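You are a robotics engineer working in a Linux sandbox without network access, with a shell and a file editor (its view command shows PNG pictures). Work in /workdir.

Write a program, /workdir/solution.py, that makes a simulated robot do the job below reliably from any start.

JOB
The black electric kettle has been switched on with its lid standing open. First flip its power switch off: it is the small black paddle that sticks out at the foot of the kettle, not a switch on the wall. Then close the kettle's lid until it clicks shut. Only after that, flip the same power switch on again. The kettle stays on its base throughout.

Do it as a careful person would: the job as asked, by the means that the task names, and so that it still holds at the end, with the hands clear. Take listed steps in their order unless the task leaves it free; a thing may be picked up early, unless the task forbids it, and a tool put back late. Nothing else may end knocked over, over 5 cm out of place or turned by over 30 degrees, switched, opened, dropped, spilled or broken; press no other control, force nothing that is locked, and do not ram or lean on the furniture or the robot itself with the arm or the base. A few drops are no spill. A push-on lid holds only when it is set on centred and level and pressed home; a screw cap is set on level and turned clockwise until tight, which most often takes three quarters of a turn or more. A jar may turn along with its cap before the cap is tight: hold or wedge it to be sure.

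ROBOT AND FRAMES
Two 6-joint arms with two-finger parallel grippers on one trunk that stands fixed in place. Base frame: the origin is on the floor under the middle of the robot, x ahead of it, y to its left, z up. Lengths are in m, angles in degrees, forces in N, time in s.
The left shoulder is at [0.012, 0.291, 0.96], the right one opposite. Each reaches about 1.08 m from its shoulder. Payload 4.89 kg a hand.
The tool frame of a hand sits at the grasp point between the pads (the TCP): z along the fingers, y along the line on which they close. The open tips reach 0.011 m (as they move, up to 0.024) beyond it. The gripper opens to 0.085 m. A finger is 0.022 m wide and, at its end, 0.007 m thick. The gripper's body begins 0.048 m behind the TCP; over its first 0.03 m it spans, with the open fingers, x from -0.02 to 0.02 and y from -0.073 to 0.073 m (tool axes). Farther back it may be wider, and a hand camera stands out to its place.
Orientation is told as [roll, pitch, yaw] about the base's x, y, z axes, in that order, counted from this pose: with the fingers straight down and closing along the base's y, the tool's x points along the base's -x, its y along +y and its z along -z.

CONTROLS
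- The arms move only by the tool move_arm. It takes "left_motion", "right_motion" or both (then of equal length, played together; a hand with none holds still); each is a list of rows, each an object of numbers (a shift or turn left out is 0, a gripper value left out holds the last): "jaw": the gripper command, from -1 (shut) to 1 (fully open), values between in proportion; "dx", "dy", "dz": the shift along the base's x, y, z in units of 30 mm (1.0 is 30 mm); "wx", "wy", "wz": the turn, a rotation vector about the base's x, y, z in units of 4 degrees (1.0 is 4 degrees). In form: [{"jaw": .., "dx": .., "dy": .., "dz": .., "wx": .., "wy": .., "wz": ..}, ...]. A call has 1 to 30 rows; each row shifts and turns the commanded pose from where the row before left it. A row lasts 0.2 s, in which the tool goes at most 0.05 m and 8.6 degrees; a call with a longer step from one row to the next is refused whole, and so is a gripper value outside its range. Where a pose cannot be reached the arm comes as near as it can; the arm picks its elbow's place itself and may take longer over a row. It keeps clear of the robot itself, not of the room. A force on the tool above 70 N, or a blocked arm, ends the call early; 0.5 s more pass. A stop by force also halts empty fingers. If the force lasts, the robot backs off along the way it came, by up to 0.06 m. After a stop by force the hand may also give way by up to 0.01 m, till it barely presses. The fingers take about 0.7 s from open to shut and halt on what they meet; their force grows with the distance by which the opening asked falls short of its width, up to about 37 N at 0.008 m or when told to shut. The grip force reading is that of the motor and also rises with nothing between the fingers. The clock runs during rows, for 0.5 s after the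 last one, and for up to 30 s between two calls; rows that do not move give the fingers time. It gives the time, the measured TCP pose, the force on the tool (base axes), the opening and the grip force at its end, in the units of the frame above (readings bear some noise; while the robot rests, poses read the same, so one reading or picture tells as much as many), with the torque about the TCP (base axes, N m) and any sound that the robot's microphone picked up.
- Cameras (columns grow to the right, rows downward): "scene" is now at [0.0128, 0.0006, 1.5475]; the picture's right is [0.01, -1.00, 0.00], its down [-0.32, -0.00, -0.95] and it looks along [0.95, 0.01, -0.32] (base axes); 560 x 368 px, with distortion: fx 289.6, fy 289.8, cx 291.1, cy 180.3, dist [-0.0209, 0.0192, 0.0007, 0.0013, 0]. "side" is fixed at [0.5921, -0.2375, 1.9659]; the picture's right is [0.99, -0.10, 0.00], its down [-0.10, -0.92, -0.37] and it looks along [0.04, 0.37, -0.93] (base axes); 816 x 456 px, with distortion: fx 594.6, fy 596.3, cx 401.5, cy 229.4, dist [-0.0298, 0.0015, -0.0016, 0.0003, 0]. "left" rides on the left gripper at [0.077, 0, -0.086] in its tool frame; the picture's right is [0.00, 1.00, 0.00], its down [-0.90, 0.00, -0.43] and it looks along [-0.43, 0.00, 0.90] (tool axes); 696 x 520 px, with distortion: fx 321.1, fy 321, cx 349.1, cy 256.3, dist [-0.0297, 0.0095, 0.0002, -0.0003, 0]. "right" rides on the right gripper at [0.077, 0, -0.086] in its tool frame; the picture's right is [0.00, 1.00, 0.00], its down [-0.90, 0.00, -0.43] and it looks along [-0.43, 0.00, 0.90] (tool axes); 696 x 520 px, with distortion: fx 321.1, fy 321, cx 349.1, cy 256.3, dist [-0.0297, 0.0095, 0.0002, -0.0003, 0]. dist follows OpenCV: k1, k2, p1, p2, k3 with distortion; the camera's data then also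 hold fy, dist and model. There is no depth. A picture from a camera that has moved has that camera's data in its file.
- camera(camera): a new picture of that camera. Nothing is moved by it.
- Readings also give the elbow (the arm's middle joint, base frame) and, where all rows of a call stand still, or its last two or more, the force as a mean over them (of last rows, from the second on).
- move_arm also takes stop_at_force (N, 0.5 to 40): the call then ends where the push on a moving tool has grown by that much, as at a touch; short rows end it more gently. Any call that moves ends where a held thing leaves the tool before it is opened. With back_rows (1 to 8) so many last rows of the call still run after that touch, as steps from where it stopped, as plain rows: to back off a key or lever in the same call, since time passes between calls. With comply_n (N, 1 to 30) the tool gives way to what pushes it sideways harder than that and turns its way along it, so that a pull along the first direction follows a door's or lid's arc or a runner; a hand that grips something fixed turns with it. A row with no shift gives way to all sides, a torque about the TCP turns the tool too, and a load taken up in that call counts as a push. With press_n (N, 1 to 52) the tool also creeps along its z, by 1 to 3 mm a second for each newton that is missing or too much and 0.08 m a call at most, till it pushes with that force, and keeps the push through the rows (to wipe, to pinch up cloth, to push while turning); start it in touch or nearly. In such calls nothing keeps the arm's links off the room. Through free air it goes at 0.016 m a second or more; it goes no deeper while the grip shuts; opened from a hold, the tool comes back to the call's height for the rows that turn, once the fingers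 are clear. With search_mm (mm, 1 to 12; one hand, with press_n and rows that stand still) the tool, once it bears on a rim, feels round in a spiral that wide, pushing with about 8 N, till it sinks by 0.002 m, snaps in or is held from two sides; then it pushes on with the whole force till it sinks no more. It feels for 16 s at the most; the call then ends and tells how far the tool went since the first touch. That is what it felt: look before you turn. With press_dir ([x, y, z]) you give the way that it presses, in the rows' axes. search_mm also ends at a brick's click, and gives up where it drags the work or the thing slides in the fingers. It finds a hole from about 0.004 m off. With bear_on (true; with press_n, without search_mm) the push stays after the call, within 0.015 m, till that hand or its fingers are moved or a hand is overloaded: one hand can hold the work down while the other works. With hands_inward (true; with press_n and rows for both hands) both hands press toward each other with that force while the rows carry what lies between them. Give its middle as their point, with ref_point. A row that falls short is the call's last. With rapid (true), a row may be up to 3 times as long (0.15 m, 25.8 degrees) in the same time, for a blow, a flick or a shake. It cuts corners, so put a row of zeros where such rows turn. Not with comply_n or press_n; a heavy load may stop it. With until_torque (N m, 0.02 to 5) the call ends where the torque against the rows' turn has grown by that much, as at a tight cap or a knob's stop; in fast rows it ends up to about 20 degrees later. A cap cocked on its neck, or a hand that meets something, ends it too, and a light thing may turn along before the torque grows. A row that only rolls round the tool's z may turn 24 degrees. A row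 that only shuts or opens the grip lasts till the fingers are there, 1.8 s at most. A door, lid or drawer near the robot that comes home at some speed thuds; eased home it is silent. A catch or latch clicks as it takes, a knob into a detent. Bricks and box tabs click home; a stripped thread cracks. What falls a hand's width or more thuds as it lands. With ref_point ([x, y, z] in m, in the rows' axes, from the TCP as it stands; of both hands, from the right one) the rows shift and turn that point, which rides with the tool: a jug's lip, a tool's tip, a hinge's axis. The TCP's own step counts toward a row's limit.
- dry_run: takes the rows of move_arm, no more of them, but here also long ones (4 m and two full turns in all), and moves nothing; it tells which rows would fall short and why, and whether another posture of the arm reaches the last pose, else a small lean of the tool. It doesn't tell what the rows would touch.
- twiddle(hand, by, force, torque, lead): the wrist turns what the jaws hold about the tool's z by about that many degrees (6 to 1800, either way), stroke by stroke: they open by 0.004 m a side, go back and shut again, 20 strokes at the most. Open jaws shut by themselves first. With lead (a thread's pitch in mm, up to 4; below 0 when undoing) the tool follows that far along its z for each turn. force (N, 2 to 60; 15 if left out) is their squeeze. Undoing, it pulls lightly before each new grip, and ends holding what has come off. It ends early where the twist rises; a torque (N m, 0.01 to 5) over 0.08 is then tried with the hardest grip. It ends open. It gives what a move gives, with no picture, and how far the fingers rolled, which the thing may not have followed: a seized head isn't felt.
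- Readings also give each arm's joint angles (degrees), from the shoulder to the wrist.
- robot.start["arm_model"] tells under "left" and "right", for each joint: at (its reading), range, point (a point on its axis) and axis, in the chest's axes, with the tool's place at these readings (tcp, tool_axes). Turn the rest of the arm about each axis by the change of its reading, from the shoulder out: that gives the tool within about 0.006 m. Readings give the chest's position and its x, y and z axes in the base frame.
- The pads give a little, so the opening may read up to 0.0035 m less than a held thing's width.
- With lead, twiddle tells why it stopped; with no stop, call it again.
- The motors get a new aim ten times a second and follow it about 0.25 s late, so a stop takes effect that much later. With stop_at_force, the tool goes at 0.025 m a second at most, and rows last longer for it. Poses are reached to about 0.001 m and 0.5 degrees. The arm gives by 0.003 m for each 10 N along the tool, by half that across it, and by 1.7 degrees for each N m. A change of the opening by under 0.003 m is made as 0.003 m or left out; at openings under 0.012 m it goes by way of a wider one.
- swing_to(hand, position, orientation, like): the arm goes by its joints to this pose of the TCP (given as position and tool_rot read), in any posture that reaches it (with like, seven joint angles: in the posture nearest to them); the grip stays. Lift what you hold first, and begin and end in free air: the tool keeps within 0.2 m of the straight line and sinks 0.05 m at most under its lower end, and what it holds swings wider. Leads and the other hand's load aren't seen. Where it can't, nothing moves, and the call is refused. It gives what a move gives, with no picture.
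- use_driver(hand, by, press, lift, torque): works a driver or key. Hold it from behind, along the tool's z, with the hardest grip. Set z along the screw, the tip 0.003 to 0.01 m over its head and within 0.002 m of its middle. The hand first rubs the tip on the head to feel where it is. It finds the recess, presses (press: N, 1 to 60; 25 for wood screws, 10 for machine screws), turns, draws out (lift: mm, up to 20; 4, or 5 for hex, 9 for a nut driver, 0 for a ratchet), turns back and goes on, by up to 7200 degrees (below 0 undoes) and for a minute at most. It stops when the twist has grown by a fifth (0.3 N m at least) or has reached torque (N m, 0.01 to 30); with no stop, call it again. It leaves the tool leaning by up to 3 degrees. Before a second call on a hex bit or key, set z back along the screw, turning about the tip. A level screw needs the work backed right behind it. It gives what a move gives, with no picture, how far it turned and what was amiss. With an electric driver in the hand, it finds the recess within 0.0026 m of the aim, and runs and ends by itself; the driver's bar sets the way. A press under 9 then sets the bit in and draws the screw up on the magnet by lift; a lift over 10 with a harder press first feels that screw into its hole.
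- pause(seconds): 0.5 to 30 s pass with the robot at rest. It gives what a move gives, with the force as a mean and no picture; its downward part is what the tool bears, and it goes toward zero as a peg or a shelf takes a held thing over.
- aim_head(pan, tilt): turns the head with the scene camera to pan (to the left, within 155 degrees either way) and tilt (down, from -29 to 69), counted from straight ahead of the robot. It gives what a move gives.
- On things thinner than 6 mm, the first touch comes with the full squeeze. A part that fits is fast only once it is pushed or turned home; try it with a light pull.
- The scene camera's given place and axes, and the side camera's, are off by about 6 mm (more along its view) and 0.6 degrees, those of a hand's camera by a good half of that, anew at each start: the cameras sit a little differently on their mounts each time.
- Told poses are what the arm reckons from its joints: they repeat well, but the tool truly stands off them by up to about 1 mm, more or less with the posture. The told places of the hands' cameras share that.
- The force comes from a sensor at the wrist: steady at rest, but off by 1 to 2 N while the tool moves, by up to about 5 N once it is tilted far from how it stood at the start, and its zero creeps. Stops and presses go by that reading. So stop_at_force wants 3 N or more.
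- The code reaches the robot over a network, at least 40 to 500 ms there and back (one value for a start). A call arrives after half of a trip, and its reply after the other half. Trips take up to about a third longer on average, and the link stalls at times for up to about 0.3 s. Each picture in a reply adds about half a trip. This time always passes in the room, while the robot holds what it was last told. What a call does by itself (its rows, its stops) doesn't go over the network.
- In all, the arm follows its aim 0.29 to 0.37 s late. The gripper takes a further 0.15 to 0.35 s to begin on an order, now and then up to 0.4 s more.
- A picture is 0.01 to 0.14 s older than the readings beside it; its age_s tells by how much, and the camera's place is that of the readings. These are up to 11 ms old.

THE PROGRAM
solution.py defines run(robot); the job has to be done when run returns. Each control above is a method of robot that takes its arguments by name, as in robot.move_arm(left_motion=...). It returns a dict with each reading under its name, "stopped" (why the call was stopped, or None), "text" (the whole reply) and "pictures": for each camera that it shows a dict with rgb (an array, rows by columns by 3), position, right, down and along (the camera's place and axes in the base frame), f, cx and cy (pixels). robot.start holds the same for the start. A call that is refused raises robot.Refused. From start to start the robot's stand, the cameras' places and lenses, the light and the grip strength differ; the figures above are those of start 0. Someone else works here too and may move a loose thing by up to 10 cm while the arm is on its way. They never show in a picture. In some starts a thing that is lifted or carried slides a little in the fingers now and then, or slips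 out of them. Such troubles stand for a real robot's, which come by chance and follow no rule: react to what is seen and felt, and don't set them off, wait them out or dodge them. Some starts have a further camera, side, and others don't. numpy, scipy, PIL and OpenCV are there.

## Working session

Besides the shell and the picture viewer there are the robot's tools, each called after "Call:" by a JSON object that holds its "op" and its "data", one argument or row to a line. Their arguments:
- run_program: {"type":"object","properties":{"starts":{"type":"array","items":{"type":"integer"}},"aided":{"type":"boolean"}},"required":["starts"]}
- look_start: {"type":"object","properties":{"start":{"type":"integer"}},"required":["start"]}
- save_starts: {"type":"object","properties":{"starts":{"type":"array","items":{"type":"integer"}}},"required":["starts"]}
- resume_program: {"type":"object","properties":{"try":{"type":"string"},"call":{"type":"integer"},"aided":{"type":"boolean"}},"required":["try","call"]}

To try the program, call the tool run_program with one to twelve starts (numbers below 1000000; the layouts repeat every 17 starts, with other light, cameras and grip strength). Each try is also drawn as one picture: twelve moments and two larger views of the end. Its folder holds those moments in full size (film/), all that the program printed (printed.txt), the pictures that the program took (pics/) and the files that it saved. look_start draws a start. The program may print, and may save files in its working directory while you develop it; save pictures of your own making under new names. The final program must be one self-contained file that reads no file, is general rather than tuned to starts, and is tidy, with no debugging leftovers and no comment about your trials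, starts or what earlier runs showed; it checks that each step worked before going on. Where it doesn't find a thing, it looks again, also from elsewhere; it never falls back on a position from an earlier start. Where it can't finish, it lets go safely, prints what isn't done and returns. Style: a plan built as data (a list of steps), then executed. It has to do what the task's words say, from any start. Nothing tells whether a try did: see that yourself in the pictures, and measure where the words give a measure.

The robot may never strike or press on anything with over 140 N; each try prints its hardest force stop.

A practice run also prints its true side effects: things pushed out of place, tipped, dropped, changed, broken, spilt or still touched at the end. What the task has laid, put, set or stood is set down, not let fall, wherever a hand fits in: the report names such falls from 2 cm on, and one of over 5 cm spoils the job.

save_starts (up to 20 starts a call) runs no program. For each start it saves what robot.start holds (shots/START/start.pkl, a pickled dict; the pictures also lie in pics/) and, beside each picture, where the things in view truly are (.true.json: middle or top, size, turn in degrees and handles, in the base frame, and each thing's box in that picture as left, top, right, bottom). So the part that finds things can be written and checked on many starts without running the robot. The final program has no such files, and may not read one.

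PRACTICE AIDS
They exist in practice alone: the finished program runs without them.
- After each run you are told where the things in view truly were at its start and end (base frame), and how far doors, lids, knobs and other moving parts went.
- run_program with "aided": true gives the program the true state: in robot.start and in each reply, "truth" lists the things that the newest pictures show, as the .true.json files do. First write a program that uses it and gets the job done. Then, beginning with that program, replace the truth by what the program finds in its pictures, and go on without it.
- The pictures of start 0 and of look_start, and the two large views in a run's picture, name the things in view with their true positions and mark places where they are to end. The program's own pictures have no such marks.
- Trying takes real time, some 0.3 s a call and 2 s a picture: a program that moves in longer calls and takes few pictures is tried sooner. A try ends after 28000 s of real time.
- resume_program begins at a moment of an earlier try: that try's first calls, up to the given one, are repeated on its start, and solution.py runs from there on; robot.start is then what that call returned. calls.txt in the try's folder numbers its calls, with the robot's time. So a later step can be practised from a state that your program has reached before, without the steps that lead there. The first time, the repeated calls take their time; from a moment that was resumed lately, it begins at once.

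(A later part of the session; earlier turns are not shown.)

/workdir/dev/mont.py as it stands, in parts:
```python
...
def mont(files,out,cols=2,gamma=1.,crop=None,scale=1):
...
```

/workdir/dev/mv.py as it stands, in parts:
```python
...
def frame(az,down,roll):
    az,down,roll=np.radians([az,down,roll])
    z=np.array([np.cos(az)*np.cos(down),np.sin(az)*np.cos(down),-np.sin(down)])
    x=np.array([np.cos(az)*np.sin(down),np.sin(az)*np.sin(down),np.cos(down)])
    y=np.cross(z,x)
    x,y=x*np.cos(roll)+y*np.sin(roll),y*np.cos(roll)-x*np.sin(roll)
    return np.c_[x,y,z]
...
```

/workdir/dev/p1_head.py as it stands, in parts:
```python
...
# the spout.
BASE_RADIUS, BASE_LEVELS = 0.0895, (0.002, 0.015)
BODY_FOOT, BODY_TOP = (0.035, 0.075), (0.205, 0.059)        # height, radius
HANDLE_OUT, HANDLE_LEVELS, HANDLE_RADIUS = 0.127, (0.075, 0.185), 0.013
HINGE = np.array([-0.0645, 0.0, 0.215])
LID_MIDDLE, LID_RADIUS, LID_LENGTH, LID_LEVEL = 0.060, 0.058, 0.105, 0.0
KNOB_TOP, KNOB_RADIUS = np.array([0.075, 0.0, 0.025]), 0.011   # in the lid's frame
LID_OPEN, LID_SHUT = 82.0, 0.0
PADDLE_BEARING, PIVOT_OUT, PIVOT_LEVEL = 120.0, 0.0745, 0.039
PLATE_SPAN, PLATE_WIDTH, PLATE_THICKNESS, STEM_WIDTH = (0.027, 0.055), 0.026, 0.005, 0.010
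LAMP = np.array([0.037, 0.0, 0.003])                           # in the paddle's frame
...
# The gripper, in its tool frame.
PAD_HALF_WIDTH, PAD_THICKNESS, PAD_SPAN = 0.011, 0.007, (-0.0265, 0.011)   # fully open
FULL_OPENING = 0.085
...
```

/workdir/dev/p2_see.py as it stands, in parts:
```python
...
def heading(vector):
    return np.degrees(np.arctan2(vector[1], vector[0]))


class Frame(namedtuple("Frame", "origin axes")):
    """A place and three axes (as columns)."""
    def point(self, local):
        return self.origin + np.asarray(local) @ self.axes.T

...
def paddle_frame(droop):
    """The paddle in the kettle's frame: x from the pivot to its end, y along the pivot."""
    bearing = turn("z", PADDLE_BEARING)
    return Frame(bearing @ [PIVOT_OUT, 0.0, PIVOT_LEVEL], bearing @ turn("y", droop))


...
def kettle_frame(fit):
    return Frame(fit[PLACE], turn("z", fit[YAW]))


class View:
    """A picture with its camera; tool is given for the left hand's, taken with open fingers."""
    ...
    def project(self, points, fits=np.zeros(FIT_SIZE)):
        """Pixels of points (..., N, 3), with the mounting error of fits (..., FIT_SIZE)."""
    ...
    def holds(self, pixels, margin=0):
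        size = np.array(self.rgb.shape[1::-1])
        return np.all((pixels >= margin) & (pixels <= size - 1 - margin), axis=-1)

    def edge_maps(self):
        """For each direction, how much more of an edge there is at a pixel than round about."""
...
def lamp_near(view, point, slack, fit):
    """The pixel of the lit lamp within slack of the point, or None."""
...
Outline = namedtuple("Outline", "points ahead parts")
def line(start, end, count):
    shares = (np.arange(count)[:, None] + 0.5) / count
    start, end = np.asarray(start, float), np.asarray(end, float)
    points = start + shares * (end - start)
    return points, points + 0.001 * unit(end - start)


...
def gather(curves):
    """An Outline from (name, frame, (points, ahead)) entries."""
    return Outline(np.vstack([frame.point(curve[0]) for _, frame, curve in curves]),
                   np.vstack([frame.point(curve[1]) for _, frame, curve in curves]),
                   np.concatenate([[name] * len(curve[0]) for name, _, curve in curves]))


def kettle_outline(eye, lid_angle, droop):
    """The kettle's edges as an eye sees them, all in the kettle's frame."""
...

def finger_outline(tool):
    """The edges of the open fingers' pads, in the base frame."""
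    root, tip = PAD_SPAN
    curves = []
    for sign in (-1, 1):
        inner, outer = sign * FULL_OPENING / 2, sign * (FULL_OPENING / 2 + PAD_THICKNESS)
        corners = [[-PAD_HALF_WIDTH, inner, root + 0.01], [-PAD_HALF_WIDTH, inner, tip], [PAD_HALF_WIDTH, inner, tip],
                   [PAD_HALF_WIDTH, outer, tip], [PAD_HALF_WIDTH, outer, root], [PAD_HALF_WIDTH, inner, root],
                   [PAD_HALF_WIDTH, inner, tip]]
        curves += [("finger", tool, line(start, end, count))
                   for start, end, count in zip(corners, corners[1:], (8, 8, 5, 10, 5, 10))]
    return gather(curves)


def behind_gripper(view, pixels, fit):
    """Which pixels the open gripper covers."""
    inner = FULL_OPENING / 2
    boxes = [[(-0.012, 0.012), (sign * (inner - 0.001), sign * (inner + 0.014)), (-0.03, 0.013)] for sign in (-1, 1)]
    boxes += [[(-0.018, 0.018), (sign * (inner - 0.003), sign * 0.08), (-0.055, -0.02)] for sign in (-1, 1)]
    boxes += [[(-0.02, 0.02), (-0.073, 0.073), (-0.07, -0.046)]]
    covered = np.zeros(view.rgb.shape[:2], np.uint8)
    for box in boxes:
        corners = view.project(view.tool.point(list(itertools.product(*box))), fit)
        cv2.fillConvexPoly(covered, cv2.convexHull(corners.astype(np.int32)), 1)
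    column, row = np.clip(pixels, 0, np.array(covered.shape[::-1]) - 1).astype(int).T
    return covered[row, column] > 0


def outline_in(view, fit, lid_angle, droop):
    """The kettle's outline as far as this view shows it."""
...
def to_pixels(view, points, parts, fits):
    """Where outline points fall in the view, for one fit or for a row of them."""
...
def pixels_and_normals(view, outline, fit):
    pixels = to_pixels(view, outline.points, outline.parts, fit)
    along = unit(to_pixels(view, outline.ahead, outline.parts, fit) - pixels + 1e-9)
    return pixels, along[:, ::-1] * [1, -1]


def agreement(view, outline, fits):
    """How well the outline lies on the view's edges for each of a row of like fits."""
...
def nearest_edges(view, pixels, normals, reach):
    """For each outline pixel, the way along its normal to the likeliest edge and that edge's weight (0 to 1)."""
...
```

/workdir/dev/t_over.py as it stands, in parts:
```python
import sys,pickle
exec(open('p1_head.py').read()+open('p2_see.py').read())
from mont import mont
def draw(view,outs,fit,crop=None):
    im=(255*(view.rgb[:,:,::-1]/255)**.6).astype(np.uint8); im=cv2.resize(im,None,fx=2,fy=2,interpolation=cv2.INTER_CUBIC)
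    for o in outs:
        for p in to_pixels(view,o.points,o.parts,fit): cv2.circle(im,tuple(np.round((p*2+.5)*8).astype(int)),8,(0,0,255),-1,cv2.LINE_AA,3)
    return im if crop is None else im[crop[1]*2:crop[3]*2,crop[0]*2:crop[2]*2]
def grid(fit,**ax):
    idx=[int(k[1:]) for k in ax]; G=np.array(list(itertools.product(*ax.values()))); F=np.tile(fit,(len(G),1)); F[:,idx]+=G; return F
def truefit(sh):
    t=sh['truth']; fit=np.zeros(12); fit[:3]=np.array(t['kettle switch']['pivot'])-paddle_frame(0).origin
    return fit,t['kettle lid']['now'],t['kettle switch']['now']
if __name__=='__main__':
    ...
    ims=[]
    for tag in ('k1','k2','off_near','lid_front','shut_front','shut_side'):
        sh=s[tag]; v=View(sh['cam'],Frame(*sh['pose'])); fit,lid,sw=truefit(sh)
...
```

```bash
cd /workdir/dev && cat mont.py && cat > t_v1.py <<'EOF'
from t_over import *
ims=[]
for run,tag in (('012_start4','k1'),('012_start7','off_near'),('012_start9','k1'),('012_start11','on_near')):
    s={x['tag']:x for x in pickle.load(open(f'../runs/{run}/shots.pkl','rb'))}
    sh=s[tag]; v=View(sh['cam'],Frame(*sh['pose'])); fit,lid,sw=truefit(sh)
    ims.append(draw(v,[outline_in(v,fit,lid,sw),finger_outline(v.tool)],fit,(130,50,570,450)))
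mont(ims,'../pics/m6.png',2)
EOF
python t_v1.py
```

```text
import sys,cv2,numpy as np
def mont(files,out,cols=2,gamma=1.,crop=None,scale=1):
    ims=[]
    for f in files:
        im=cv2.imread(f) if isinstance(f,str) else f
        if crop: im=im[crop[1]:crop[3],crop[0]:crop[2]]
        im=(255*(im/255.)**gamma).astype(np.uint8)
        if scale!=1: im=cv2.resize(im,None,fx=scale,fy=scale,interpolation=cv2.INTER_CUBIC if scale>1 else cv2.INTER_AREA)
        ims.append(im)
    h=max(i.shape[0] for i in ims); w=max(i.shape[1] for i in ims)
    W=np.zeros((h*((len(ims)+cols-1)//cols),w*cols,3),np.uint8)
    for k,i in enumerate(ims): W[(k//cols)*h:(k//cols)*h+i.shape[0],(k%cols)*w:(k%cols)*w+i.shape[1]]=i
    cv2.imwrite(out,W)
if __name__=='__main__':
    mont(sys.argv[5:],sys.argv[1],int(sys.argv[2]),float(sys.argv[3]),None,float(sys.argv[4]))
```

View /workdir/pics/m6.png

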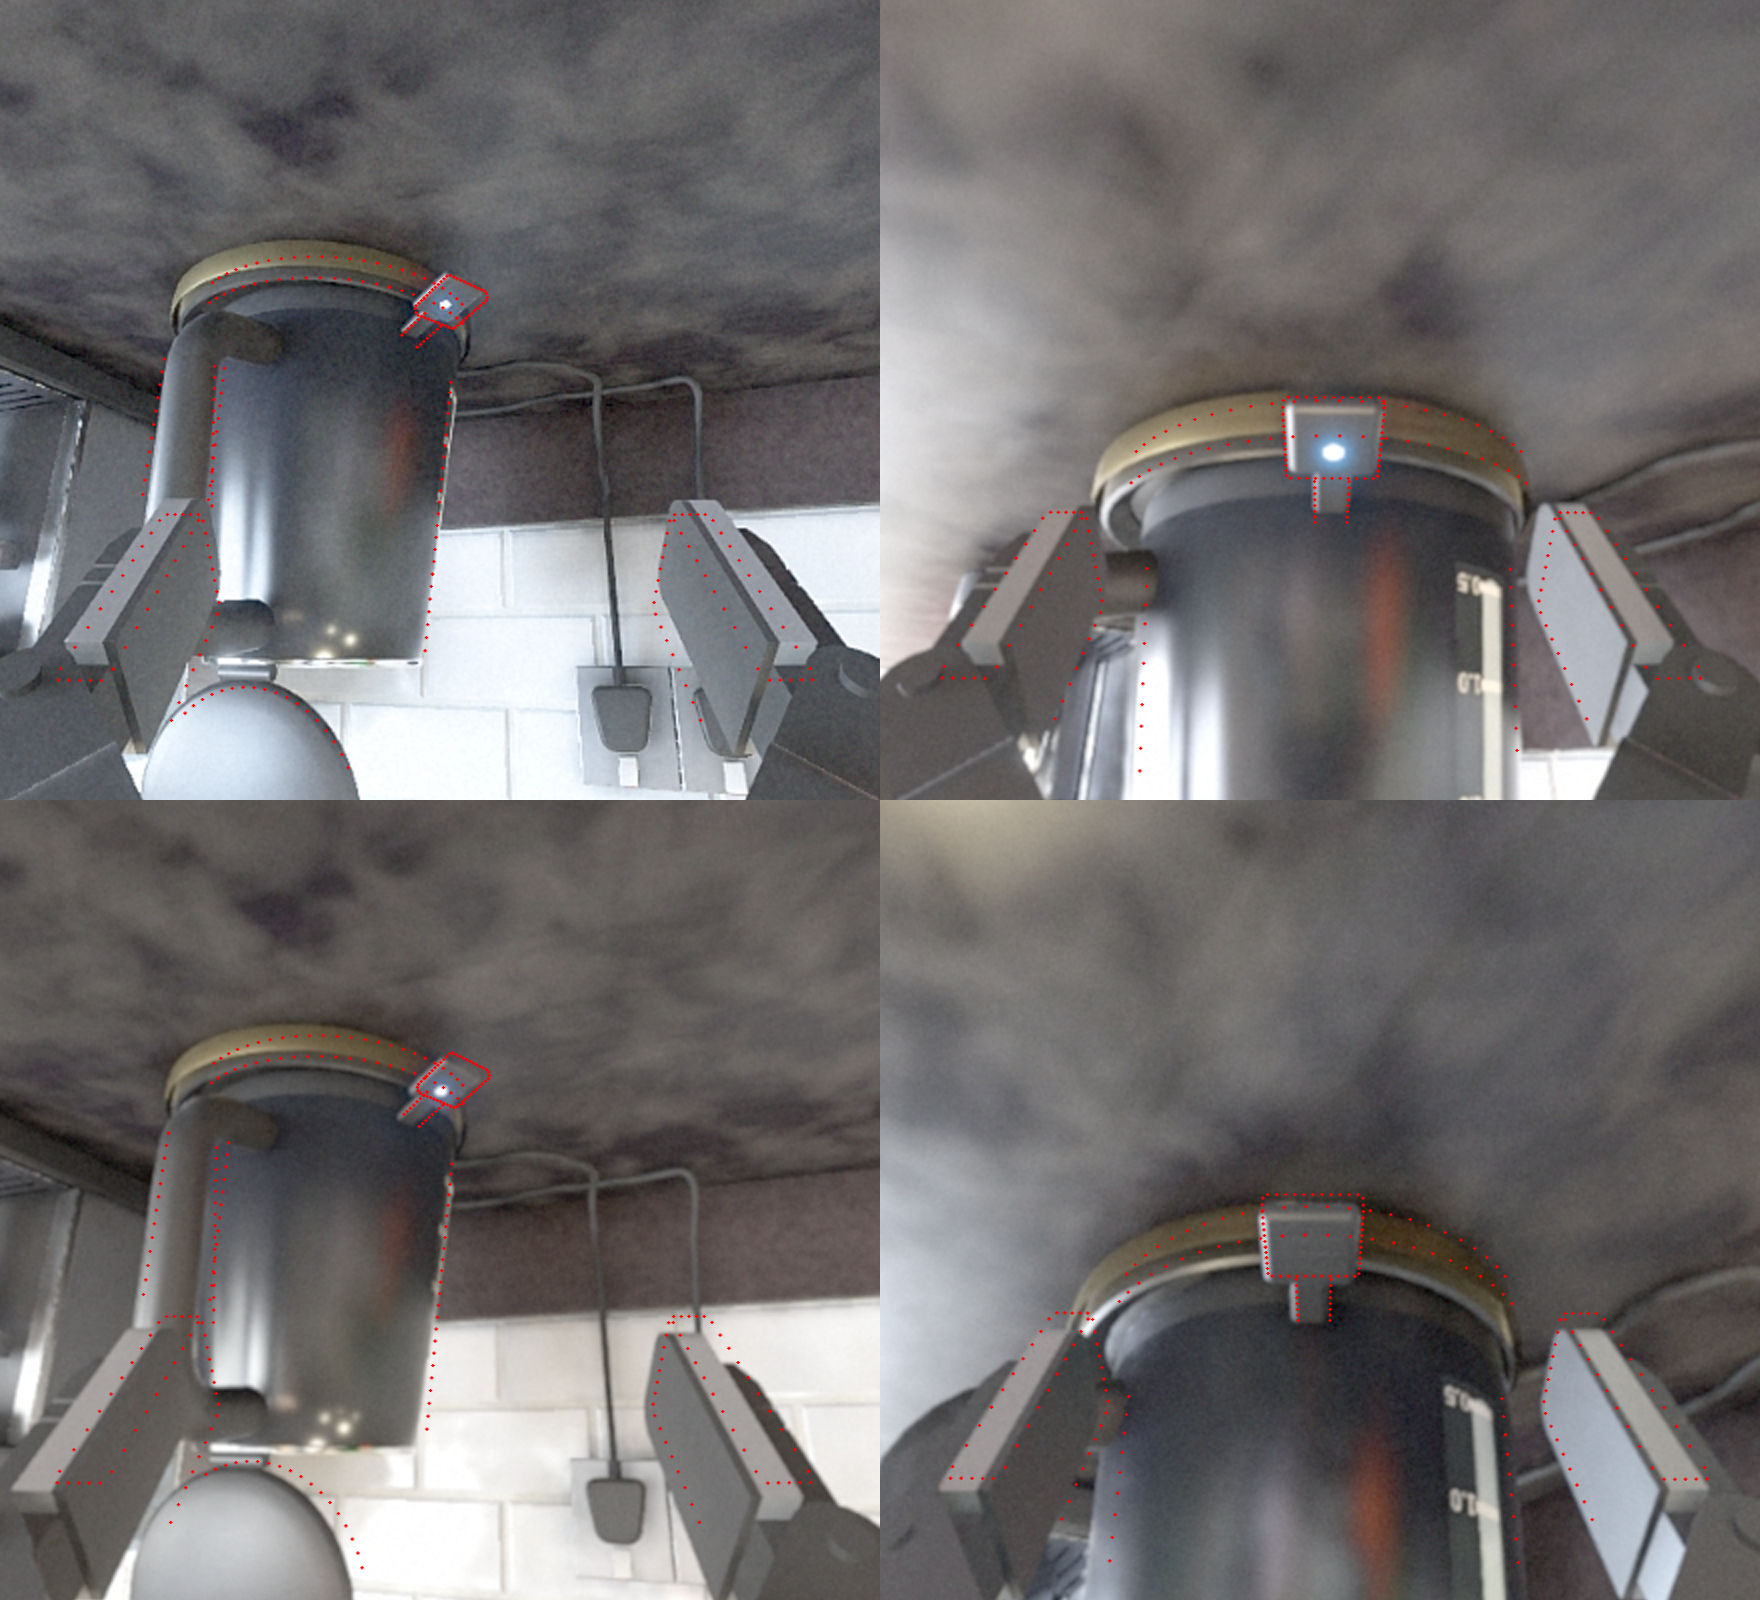

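```bash
cd /workdir/dev && python - <<'EOF'
s=open('p2_see.py').read()
old=s[s.index('def finger_outline'):s.index('def behind_gripper')]
new='''def finger_outline(tool):
    """The edges of the open fingers' pads, in the base frame."""
    (root, tip), side = PAD_SPAN, PAD_HALF_WIDTH
    curves = []
    for sign in (-1, 1):
        face, inner, outer = sign * np.array([PAD_FACE, *PAD_SIDE])
        corners = [[side, inner, tip], [side, outer, tip], [side, outer, root], [side, inner, root]]
        edges = list(zip(corners, corners[1:] + corners[:1], (5, 10, 5, 10)))
        edges += [([-side, face, tip], [side, face, tip], 6), ([-side, face, root + 0.01], [-side, face, tip], 6)]
        curves += [("finger", tool, line(*edge)) for edge in edges]
    return gather(curves)


'''
s=s.replace(old,new)
s=s.replace("    inner = FULL_OPENING / 2\n","    inner = PAD_FACE\n")
open('p2_see.py','w').write(s)
h=open('p1_head.py').read()
h=h.replace("PAD_HALF_WIDTH, PAD_THICKNESS, PAD_SPAN = 0.011, 0.007, (-0.0265, 0.011)   # fully open","PAD_HALF_WIDTH, PAD_FACE, PAD_SIDE, PAD_SPAN = 0.011, 0.0425, (0.0435, 0.0495), (-0.0265, 0.011)")
open('p1_head.py','w').write(h)
EOF
cat > t_cal.py <<'EOF'
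import t_over as T
from t_over import *
import glob,time
np.set_printoptions(precision=2,suppress=True,linewidth=200)
G=T.__dict__
P=[('BASE_RADIUS',None),('BASE_LEVELS',0),('BASE_LEVELS',1),('BODY_FOOT',1),('BODY_TOP',1),('HANDLE_OUT',None),('HANDLE_RADIUS',None),
   ('LID_MIDDLE',None),('LID_RADIUS',None),('LID_LENGTH',None),('LID_LEVEL',None),('KNOB_TOP',0),('KNOB_TOP',2),('KNOB_RADIUS',None),
   ('PLATE_SPAN',0),('PLATE_SPAN',1),('PLATE_WIDTH',None),('PLATE_THICKNESS',None),('STEM_WIDTH',None),('LAMP',0),('LAMP',2),
   ('PAD_HALF_WIDTH',None),('PAD_FACE',None),('PAD_SIDE',0),('PAD_SIDE',1),('PAD_SPAN',0),('PAD_SPAN',1)]
def get(): return np.array([G[n] if i is None else G[n][i] for n,i in P])
def put(v):
    for (n,i),x in zip(P,v):
        if i is None: G[n]=float(x)
        else: a=np.array(G[n],float); a[i]=x; G[n]=a
runs=sorted(glob.glob('../runs/012_start*'))
data=[]
for k,r in enumerate(runs):
    for sh in pickle.load(open(r+'/shots.pkl','rb')):
        if sh['tag']=='end' or 'kettle switch' not in sh['truth']: continue
        v=View(sh['cam'],Frame(*sh['pose'])); t=sh['truth']
        fit=np.zeros(12); fit[:3]=np.array(t['kettle switch']['pivot'])-paddle_frame(0).origin
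        lid=t['kettle lid']['now'] if 'kettle lid' in t else (0 if sh['tag'].startswith('on') else 82)
        data.append(dict(k=k,tag=sh['tag'],v=v,true=fit,lid=lid,sw=t['kettle switch']['now']))
nR=len(runs); fits=[]
for k in range(nR):
    D=[d for d in data if d['k']==k]; fit=np.mean([d['true'] for d in D],0); fit[4:6]=-.004,-.005
    F=grid(fit,i6=np.arange(-9,9.1)/1e3,i7=np.arange(-9,9.1)/1e3,i8=np.arange(-8,8.1,2)/1e3)
    a=sum(agreement(d['v'],finger_outline(d['v'].tool),F) for d in D[:4]); fits.append(F[a.argmax()])
fits=np.array(fits); anchor=fits.copy(); anchor[:,6:]=0
SIG=np.array([.0005]*3+[.5,.005,.005]+[.003]*3+[.005]*3); NUD=np.array([1e-4]*3+[.05]+[1e-4]*8)
def full(d,fit):
    kf=kettle_frame(fit); o=kettle_outline((d['v'].eye-kf.origin)@kf.axes,d['lid'],d['sw']); f=finger_outline(d['v'].tool)
    return Outline(*(np.concatenate(x) for x in zip(o,f)))
s0=get(); s=s0.copy(); nS=len(s)
for it,reach in enumerate((6,5,4,3,3,2,2,2)):
    Js,rs,ws,tags=[],[],[],[]
    for d in data:
        fit=fits[d['k']]; v=d['v']; put(s); o=full(d,fit); px,nr=pixels_and_normals(v,o,fit)
        ok=v.holds(px,4)&((o.parts=='finger')|~behind_gripper(v,px,fit))
        off,w=nearest_edges(v,px,nr,reach); w=w*ok*np.where(o.parts=='finger',.3,1)
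        J=np.zeros((len(px),nS+12*nR))
        J[:,nS+12*d['k']:nS+12*d['k']+12]=np.einsum('kni,ni->nk',to_pixels(v,o.points,o.parts,fit+np.diag(NUD))-px,nr)/NUD
        kf=kettle_frame(fit); lamp=lambda f:to_pixels(v,paddle_frame(d['sw']).point(G['LAMP'])[None],np.array(['lamp']),f)[...,0,:]
        l0=lamp(fit); lp=lamp_near(v,kf.point(paddle_frame(d['sw']).point(G['LAMP'])),.008,fit) if d['sw']>7 else None
        JL=np.zeros((2,J.shape[1])); JL[:,nS+12*d['k']:nS+12*d['k']+12]=((lamp(fit+np.diag(NUD))-l0)/NUD[:,None]).T
        if d['sw']>7 and lp is None: print('no lamp',d['k'],d['tag'])
        for j in range(nS):
            t=s.copy(); t[j]+=1e-5; put(t); o2=full(d,fit)
            if len(o2.points)==len(o.points): J[:,j]=((to_pixels(v,o2.points,o2.parts,fit)-px)*nr).sum(1)/1e-5
            JL[:,j]=(lamp(fit)-l0)/1e-5
        Js.append(J); rs.append(off); ws.append(w); tags+= [(d['tag'],p,bool(q)) for p,q in zip(o.parts,ok)]
        if lp is not None: Js.append(JL); rs.append(lp-l0); ws.append(np.array([10,10.])); tags+=[(d['tag'],'lamp',True)]*2
    J=np.vstack(Js); r=np.concatenate(rs); w=np.concatenate(ws)
    pri=np.r_[np.full(nS,.003),np.tile(SIG,nR)]; dev=np.r_[s0-s,(anchor-fits).ravel()]; x=np.zeros(J.shape[1])
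    for _ in range(6):
        W=w/(1+((r-J@x)/(reach/3))**2)/9
        x=np.linalg.solve((J.T*W)@J+np.diag(pri**-2.),(J.T*W)@r+dev/pri**2)
    s+=x[:nS]; fits+=x[nS:].reshape(nR,12)
put(s)
for (n,i),a,b in zip(P,s0,s): print(n,i,round(a*1e3,1),'->',round(b*1e3,1))
for k in range(nR): print(runs[k][-7:],(fits[k]-anchor[k])[:3]*1e3,fits[k][3].round(2),fits[k][4:6]*1e3,fits[k][6:9]*1e3,np.degrees(fits[k][9:]))
tags=np.array(tags,object); res=r-J@x
for tag in dict.fromkeys(tags[:,0]):
    print(f'{tag:11s}',' '.join(f"{p}:{np.mean(((abs(res)<1.2)&(w>.25*(.3 if p=='finger' else 1)))[m]):.2f}({m.sum()//nR})" for p in dict.fromkeys(tags[:,1]) for m in [(tags[:,0]==tag)&(tags[:,1]==p)&(tags[:,2]==True)] if m.sum()))
pickle.dump((P,s,fits),open('cal.pkl','wb'))
ims=[draw(d['v'],[outline_in(d['v'],fits[d['k']],d['lid'],d['sw']),finger_outline(d['v'].tool)],fits[d['k']],(150,70,550,430)) for k,tag in ((0,'k1'),(3,'off_near'),(5,'lid_front'),(7,'shut_side')) for d in data if d['k']==k and d['tag']==tag]
mont(ims,'../pics/m6.png',2)
EOF
time python t_cal.py
```

```text
BASE_RADIUS None 89.5 -> 85.8
BASE_LEVELS 0 2.0 -> 0.6
BASE_LEVELS 1 15.0 -> 14.1
BODY_FOOT 1 75.0 -> 79.6
BODY_TOP 1 59.0 -> 59.6
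HANDLE_OUT None 127.0 -> 126.6
HANDLE_RADIUS None 13.0 -> 11.3
LID_MIDDLE None 60.0 -> 61.4
LID_RADIUS None 58.0 -> 59.1
LID_LENGTH None 105.0 -> 104.5
LID_LEVEL None 0.0 -> 0.5
KNOB_TOP 0 75.0 -> 74.8
KNOB_TOP 2 25.0 -> 27.6
KNOB_RADIUS None 11.0 -> 9.8
PLATE_SPAN 0 27.0 -> 25.6
PLATE_SPAN 1 55.0 -> 53.7
PLATE_WIDTH None 26.0 -> 26.5
PLATE_THICKNESS None 5.0 -> 2.7
STEM_WIDTH None 10.0 -> 11.4
LAMP 0 37.0 -> 36.4
LAMP 2 3.0 -> 3.6
PAD_HALF_WIDTH None 11.0 -> 9.7
PAD_FACE None 42.5 -> 42.0
PAD_SIDE 0 43.5 -> 44.9
PAD_SIDE 1 49.5 -> 50.3
PAD_SPAN 0 -26.5 -> -28.7
PAD_SPAN 1 11.0 -> 9.7
start10 [-0.46  0.34 -0.43] -0.25 [ 1.47 -6.  ] [-0.08  0.02  1.42] [ 0.58 -0.34 -0.12]
start11 [-0.63  0.18  0.22] -0.36 [-3.92 -2.29] [-0.84 -0.99  1.42] [ 0.05 -0.55 -0.05]
_start4 [-0.55  0.53 -0.3 ] -0.27 [-2.8 -7.1] [-1.19  5.02 -1.02] [-0.2  -0.31  0.15]
_start5 [-0.44  0.3  -0.15] -0.36 [-1.7  -6.52] [-0.91  0.34 -5.85] [ 0.1  -0.01  0.2 ]
_start6 [-0.29  0.36 -0.23] -0.32 [-1.36 -7.34] [-1.    0.93 -4.26] [ 0.02  0.05 -0.32]
_start7 [-0.07  0.13  0.29] -0.55 [-3.83 -4.07] [ 0.55  2.33 -5.31] [ 0.06 -0.1  -0.17]
_start8 [-0.29  0.09  0.22] -0.46 [-11.16  -2.69] [-1.53  1.06 -2.48] [-0.29 -0.24  0.12]
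_start9 [-0.15 -0.05  0.02] -0.38 [-4.16 -2.  ] [ 3.23 -0.02  2.98] [-0.05 -0.18  0.41]
k1          base:0.57(48) body:0.73(40) handle:0.72(26) lid:0.96(19) knob:0.83(1) paddle:0.78(64) finger:0.69(84) lamp:1.00(2)
off_near    base:0.47(48) body:0.62(19) paddle:0.67(64) finger:0.74(84) lamp:0.88(2)
off_after   base:0.48(48) body:0.59(17) paddle:0.79(64) finger:0.75(84)
k2          base:0.61(48) body:0.58(48) handle:0.69(27) lid:0.69(25) paddle:0.84(64) finger:0.82(84)
lid_side    base:0.65(48) body:0.61(48) handle:0.69(36) lid:0.84(60) knob:0.83(12) paddle:0.86(64) finger:0.79(84)
lid_front   base:0.62(48) body:0.75(48) handle:0.69(36) lid:0.99(60) knob:0.80(12) paddle:0.85(64) finger:0.75(84)
shut_front  base:0.64(48) body:0.82(48) handle:0.73(36) lid:0.49(60) knob:0.85(12) paddle:0.85(64) finger:0.79(84)
shut_side   base:0.65(48) body:0.61(48) handle:0.64(36) lid:0.67(60) knob:0.88(12) paddle:0.81(64) finger:0.78(84)
k3          base:0.58(48) body:0.73(37) handle:0.85(25) lid:0.70(49) knob:0.81(12) paddle:0.82(64) finger:0.80(84)
on_near     base:0.49(48) body:0.63(16) paddle:0.73(64) finger:0.66(84)
on_after    base:0.45(48) body:0.56(20) paddle:0.75(64) finger:0.78(84) lamp:1.00(2)
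real	0m49.729s
user	0m46.197s
sys	0m1.839s
```

View /workdir/pics/m6.png

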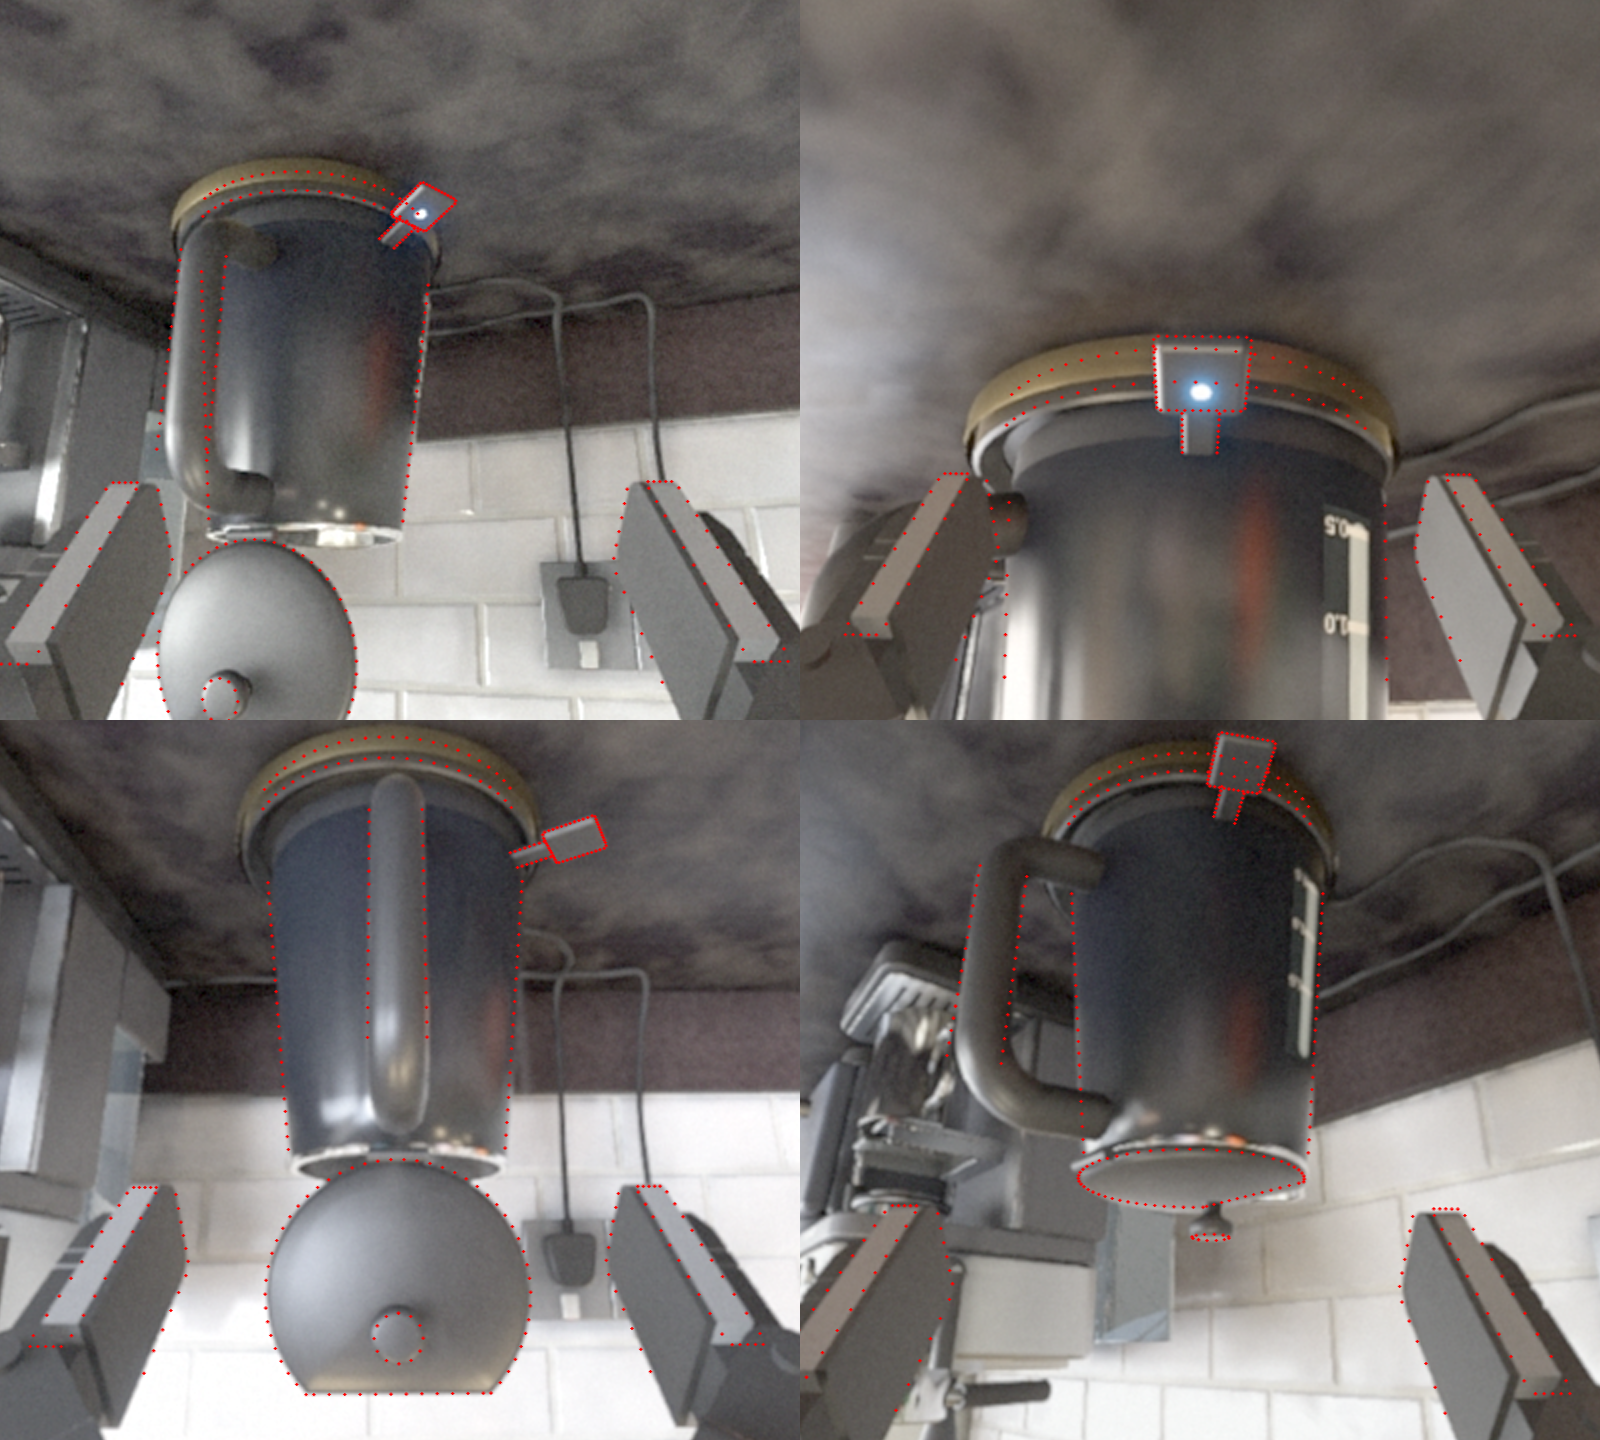

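```bash
cd /workdir/dev && sed -e "s/w=w\*ok\*np.where(o.parts=='finger',.3,1)/w=w*ok*np.where((o.parts=='finger')|(o.parts=='base'),0,1)/" -e "s/^fits=np.array(fits); anchor/fits=np.array(fits); fits[:,6:]*=.5; anchor/" t_cal.py > t_cal2.py && python t_cal2.py | grep -E "start|BODY|HANDLE|LID|KNOB|PLATE|STEM|LAMP" && cat > t_v2.py <<'EOF'
from t_over import *
import glob
P,s,fits=pickle.load(open('cal.pkl','rb'))
runs=sorted(glob.glob('../runs/012_start*'))
np.set_printoptions(precision=1,suppress=True,linewidth=200)
# rectify the finger's side plane (tool x = 0.011) and inner face plane, averaged over a run's pictures
ims=[]
for k in (0,2,3,7):
    shots=[x for x in pickle.load(open(runs[k]+'/shots.pkl','rb')) if x['tag']!='end']
    acc=0
    for sh in shots:
        v=View(sh['cam'],Frame(*sh['pose']))
        y,z=np.meshgrid(np.arange(-.06,.06,.00015),np.arange(.02,-.036,-.00015))
        px=v.project(v.tool.point(np.stack([0*y+.011,y,z],-1).reshape(-1,3)),fits[k]).reshape(*y.shape,2).astype(np.float32)
        acc=acc+cv2.remap(v.rgb,px,None,cv2.INTER_CUBIC)/len(shots)
    im=(255*np.clip(acc[:,:,::-1]/255,0,1)**.7).astype(np.uint8).copy()
    for yy in (-.05,-.045,-.04,.04,.045,.05):
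        for zz in (.01,0,-.01,-.02,-.025,-.03): cv2.circle(im,(int(round((yy+.06)/.00015)),int(round((.02-zz)/.00015))),1,(0,0,255),-1)
    ims.append(im)
mont(ims,'../pics/m6.png',2)
EOF
python t_v2.py
```

```text
BODY_FOOT 1 75.0 -> 79.4
BODY_TOP 1 59.0 -> 59.7
HANDLE_OUT None 127.0 -> 126.6
HANDLE_RADIUS None 13.0 -> 11.2
LID_MIDDLE None 60.0 -> 61.1
LID_RADIUS None 58.0 -> 59.1
LID_LENGTH None 105.0 -> 104.2
LID_LEVEL None 0.0 -> 0.4
KNOB_TOP 0 75.0 -> 74.5
KNOB_TOP 2 25.0 -> 27.5
KNOB_RADIUS None 11.0 -> 9.9
PLATE_SPAN 0 27.0 -> 27.0
PLATE_SPAN 1 55.0 -> 55.0
PLATE_WIDTH None 26.0 -> 26.4
PLATE_THICKNESS None 5.0 -> 2.5
STEM_WIDTH None 10.0 -> 11.4
LAMP 0 37.0 -> 36.8
LAMP 2 3.0 -> 3.1
start10 [-0.43  0.03 -0.05] -0.22 [-4. -5.] [-0.26 -0.33  1.28] [ 0.64 -0.34 -0.16]
start11 [-0.56  0.17  0.09] -0.45 [-4. -5.] [-0.46 -2.38  2.01] [ 0.22 -0.51 -0.07]
_start4 [-0.45  0.43 -0.1 ] -0.31 [-4. -5.] [-1.01  4.12 -1.18] [-0.04 -0.29  0.11]
_start5 [-0.46  0.18 -0.07] -0.34 [-4. -5.] [-1.   -0.62 -5.51] [ 0.23 -0.    0.21]
_start6 [-0.2   0.06 -0.09] -0.14 [-4. -5.] [-1.66  0.2  -4.32] [ 0.11 -0.02 -0.34]
_start7 [-0.17  0.11 -0.08] -0.35 [-4. -5.] [-0.47  0.47 -5.59] [ 0.24 -0.25 -0.2 ]
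_start8 [ 0.05  0.11 -0.02] -0.54 [-4. -5.] [-0.83 -0.29 -2.15] [-0.14 -0.18  0.06]
_start9 [-0.18 -0.08  0.05] -0.4 [-4. -5.] [ 3.08 -1.08  2.6 ] [ 0.08 -0.22  0.31]
```

View /workdir/pics/m6.png

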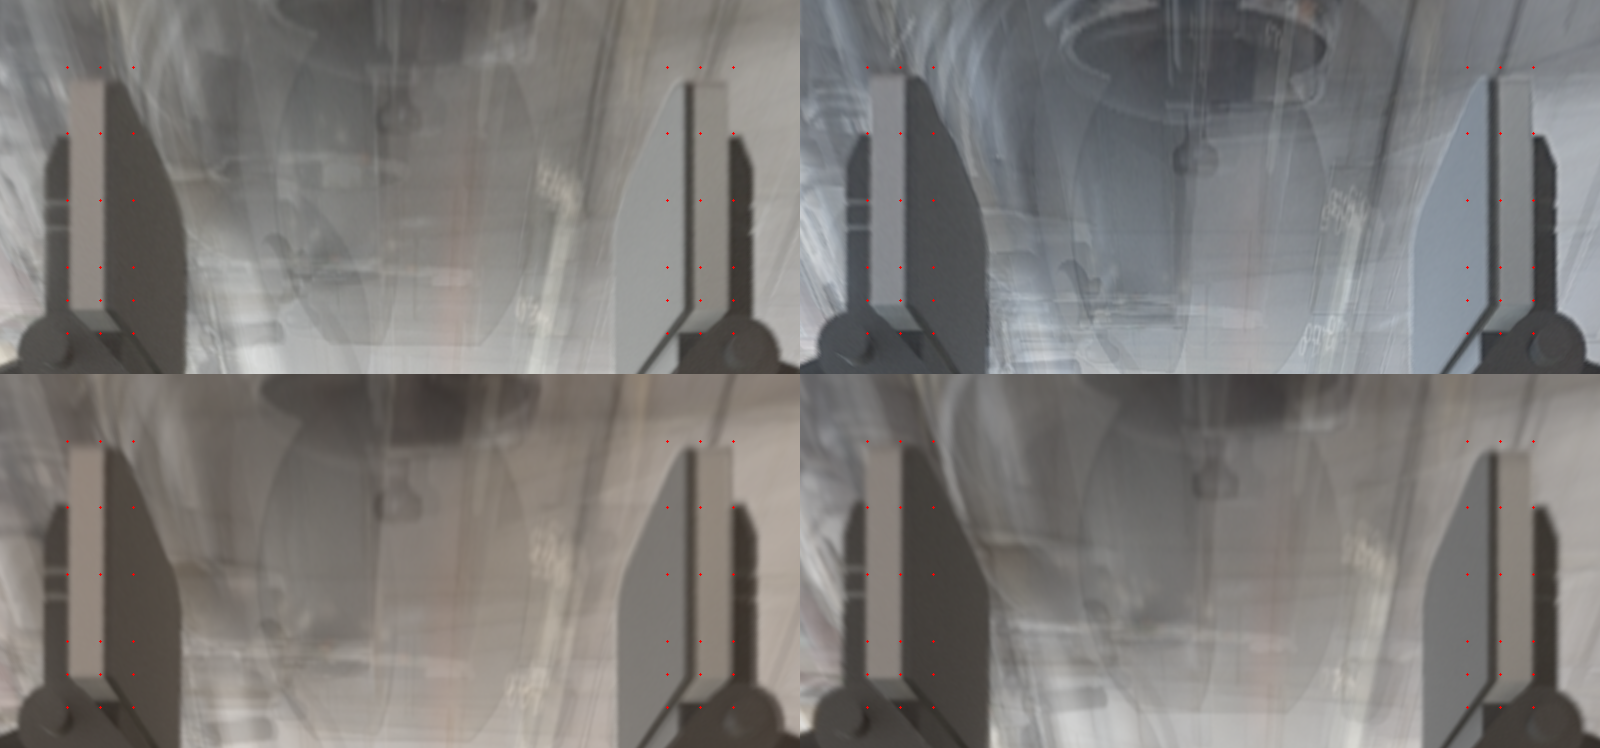

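```bash
cd /workdir/dev && cat > t_v3.py <<'EOF'
from t_over import *
import glob
P,s,fits=pickle.load(open('cal.pkl','rb'))
runs=sorted(glob.glob('../runs/012_start*'))
R,Zs=np.arange(.066,.1,.0005),np.arange(.045,-.006,-.0005); acc=np.zeros((len(Zs),len(R))); acc2=acc.copy()
for k in range(8):
    for sh in pickle.load(open(runs[k]+'/shots.pkl','rb')):
        if sh['tag']=='end' or 'kettle base' not in sh['truth']: continue
        v=View(sh['cam'],Frame(*sh['pose']))
        for A,c in ((acc,np.r_[sh['truth']['kettle base']['centre'][:2],.91]),(acc2,fits[k][:3])):
            a=np.radians(heading(v.eye-c)+np.linspace(-70,70,40))
            r,z,a=np.meshgrid(R,Zs,a); pts=lambda a:c+np.stack([r*np.cos(a),r*np.sin(a),z],-1)
            px=v.project(pts(a).reshape(-1,3),fits[k]); d=v.project(pts(a+.01).reshape(-1,3),fits[k])-px
            b=np.round((np.arctan2(d[:,1],d[:,0])+np.pi/2)/np.pi*8).astype(int)%8; p=np.clip(np.round(px).astype(int),0,[695,519])
            A+=v.edge_maps()[b,p[:,1],p[:,0]].reshape(r.shape).mean(-1)
from scipy.ndimage import maximum_filter
for A in (acc,acc2):
    pk=(A==maximum_filter(A,5))&(A>A.max()*.3)
    print([(round(R[j]*1e3,1),round(Zs[i]*1e3,1),round(A[i,j],1)) for i,j in zip(*np.nonzero(pk))])
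print(sh['truth']['kettle base'],fits[k][:3])
EOF
python t_v3.py
```

```text
[(np.float64(72.5), np.float64(29.5), np.float64(6.5)), (np.float64(88.5), np.float64(22.5), np.float64(19.5)), (np.float64(78.5), np.float64(8.5), np.float64(9.4)), (np.float64(95.0), np.float64(2.5), np.float64(16.9))]
[(np.float64(78.5), np.float64(32.0), np.float64(11.1)), (np.float64(93.5), np.float64(24.5), np.float64(10.6)), (np.float64(85.5), np.float64(18.5), np.float64(9.3)), (np.float64(72.5), np.float64(6.0), np.float64(3.5)), (np.float64(71.0), np.float64(4.5), np.float64(3.5)), (np.float64(99.5), np.float64(4.0), np.float64(10.9)), (np.float64(90.0), np.float64(-5.5), np.float64(7.1))]
{'name': 'kettle base', 'centre': [0.905, -0.078, 0.921], 'size': [0.179, 0.179, 0.023], 'yaw': 90.0, 'tilt': 0, 'foot_top_z': [0.91, 0.933]} [ 0.90970274 -0.07442098  0.91005036]
```

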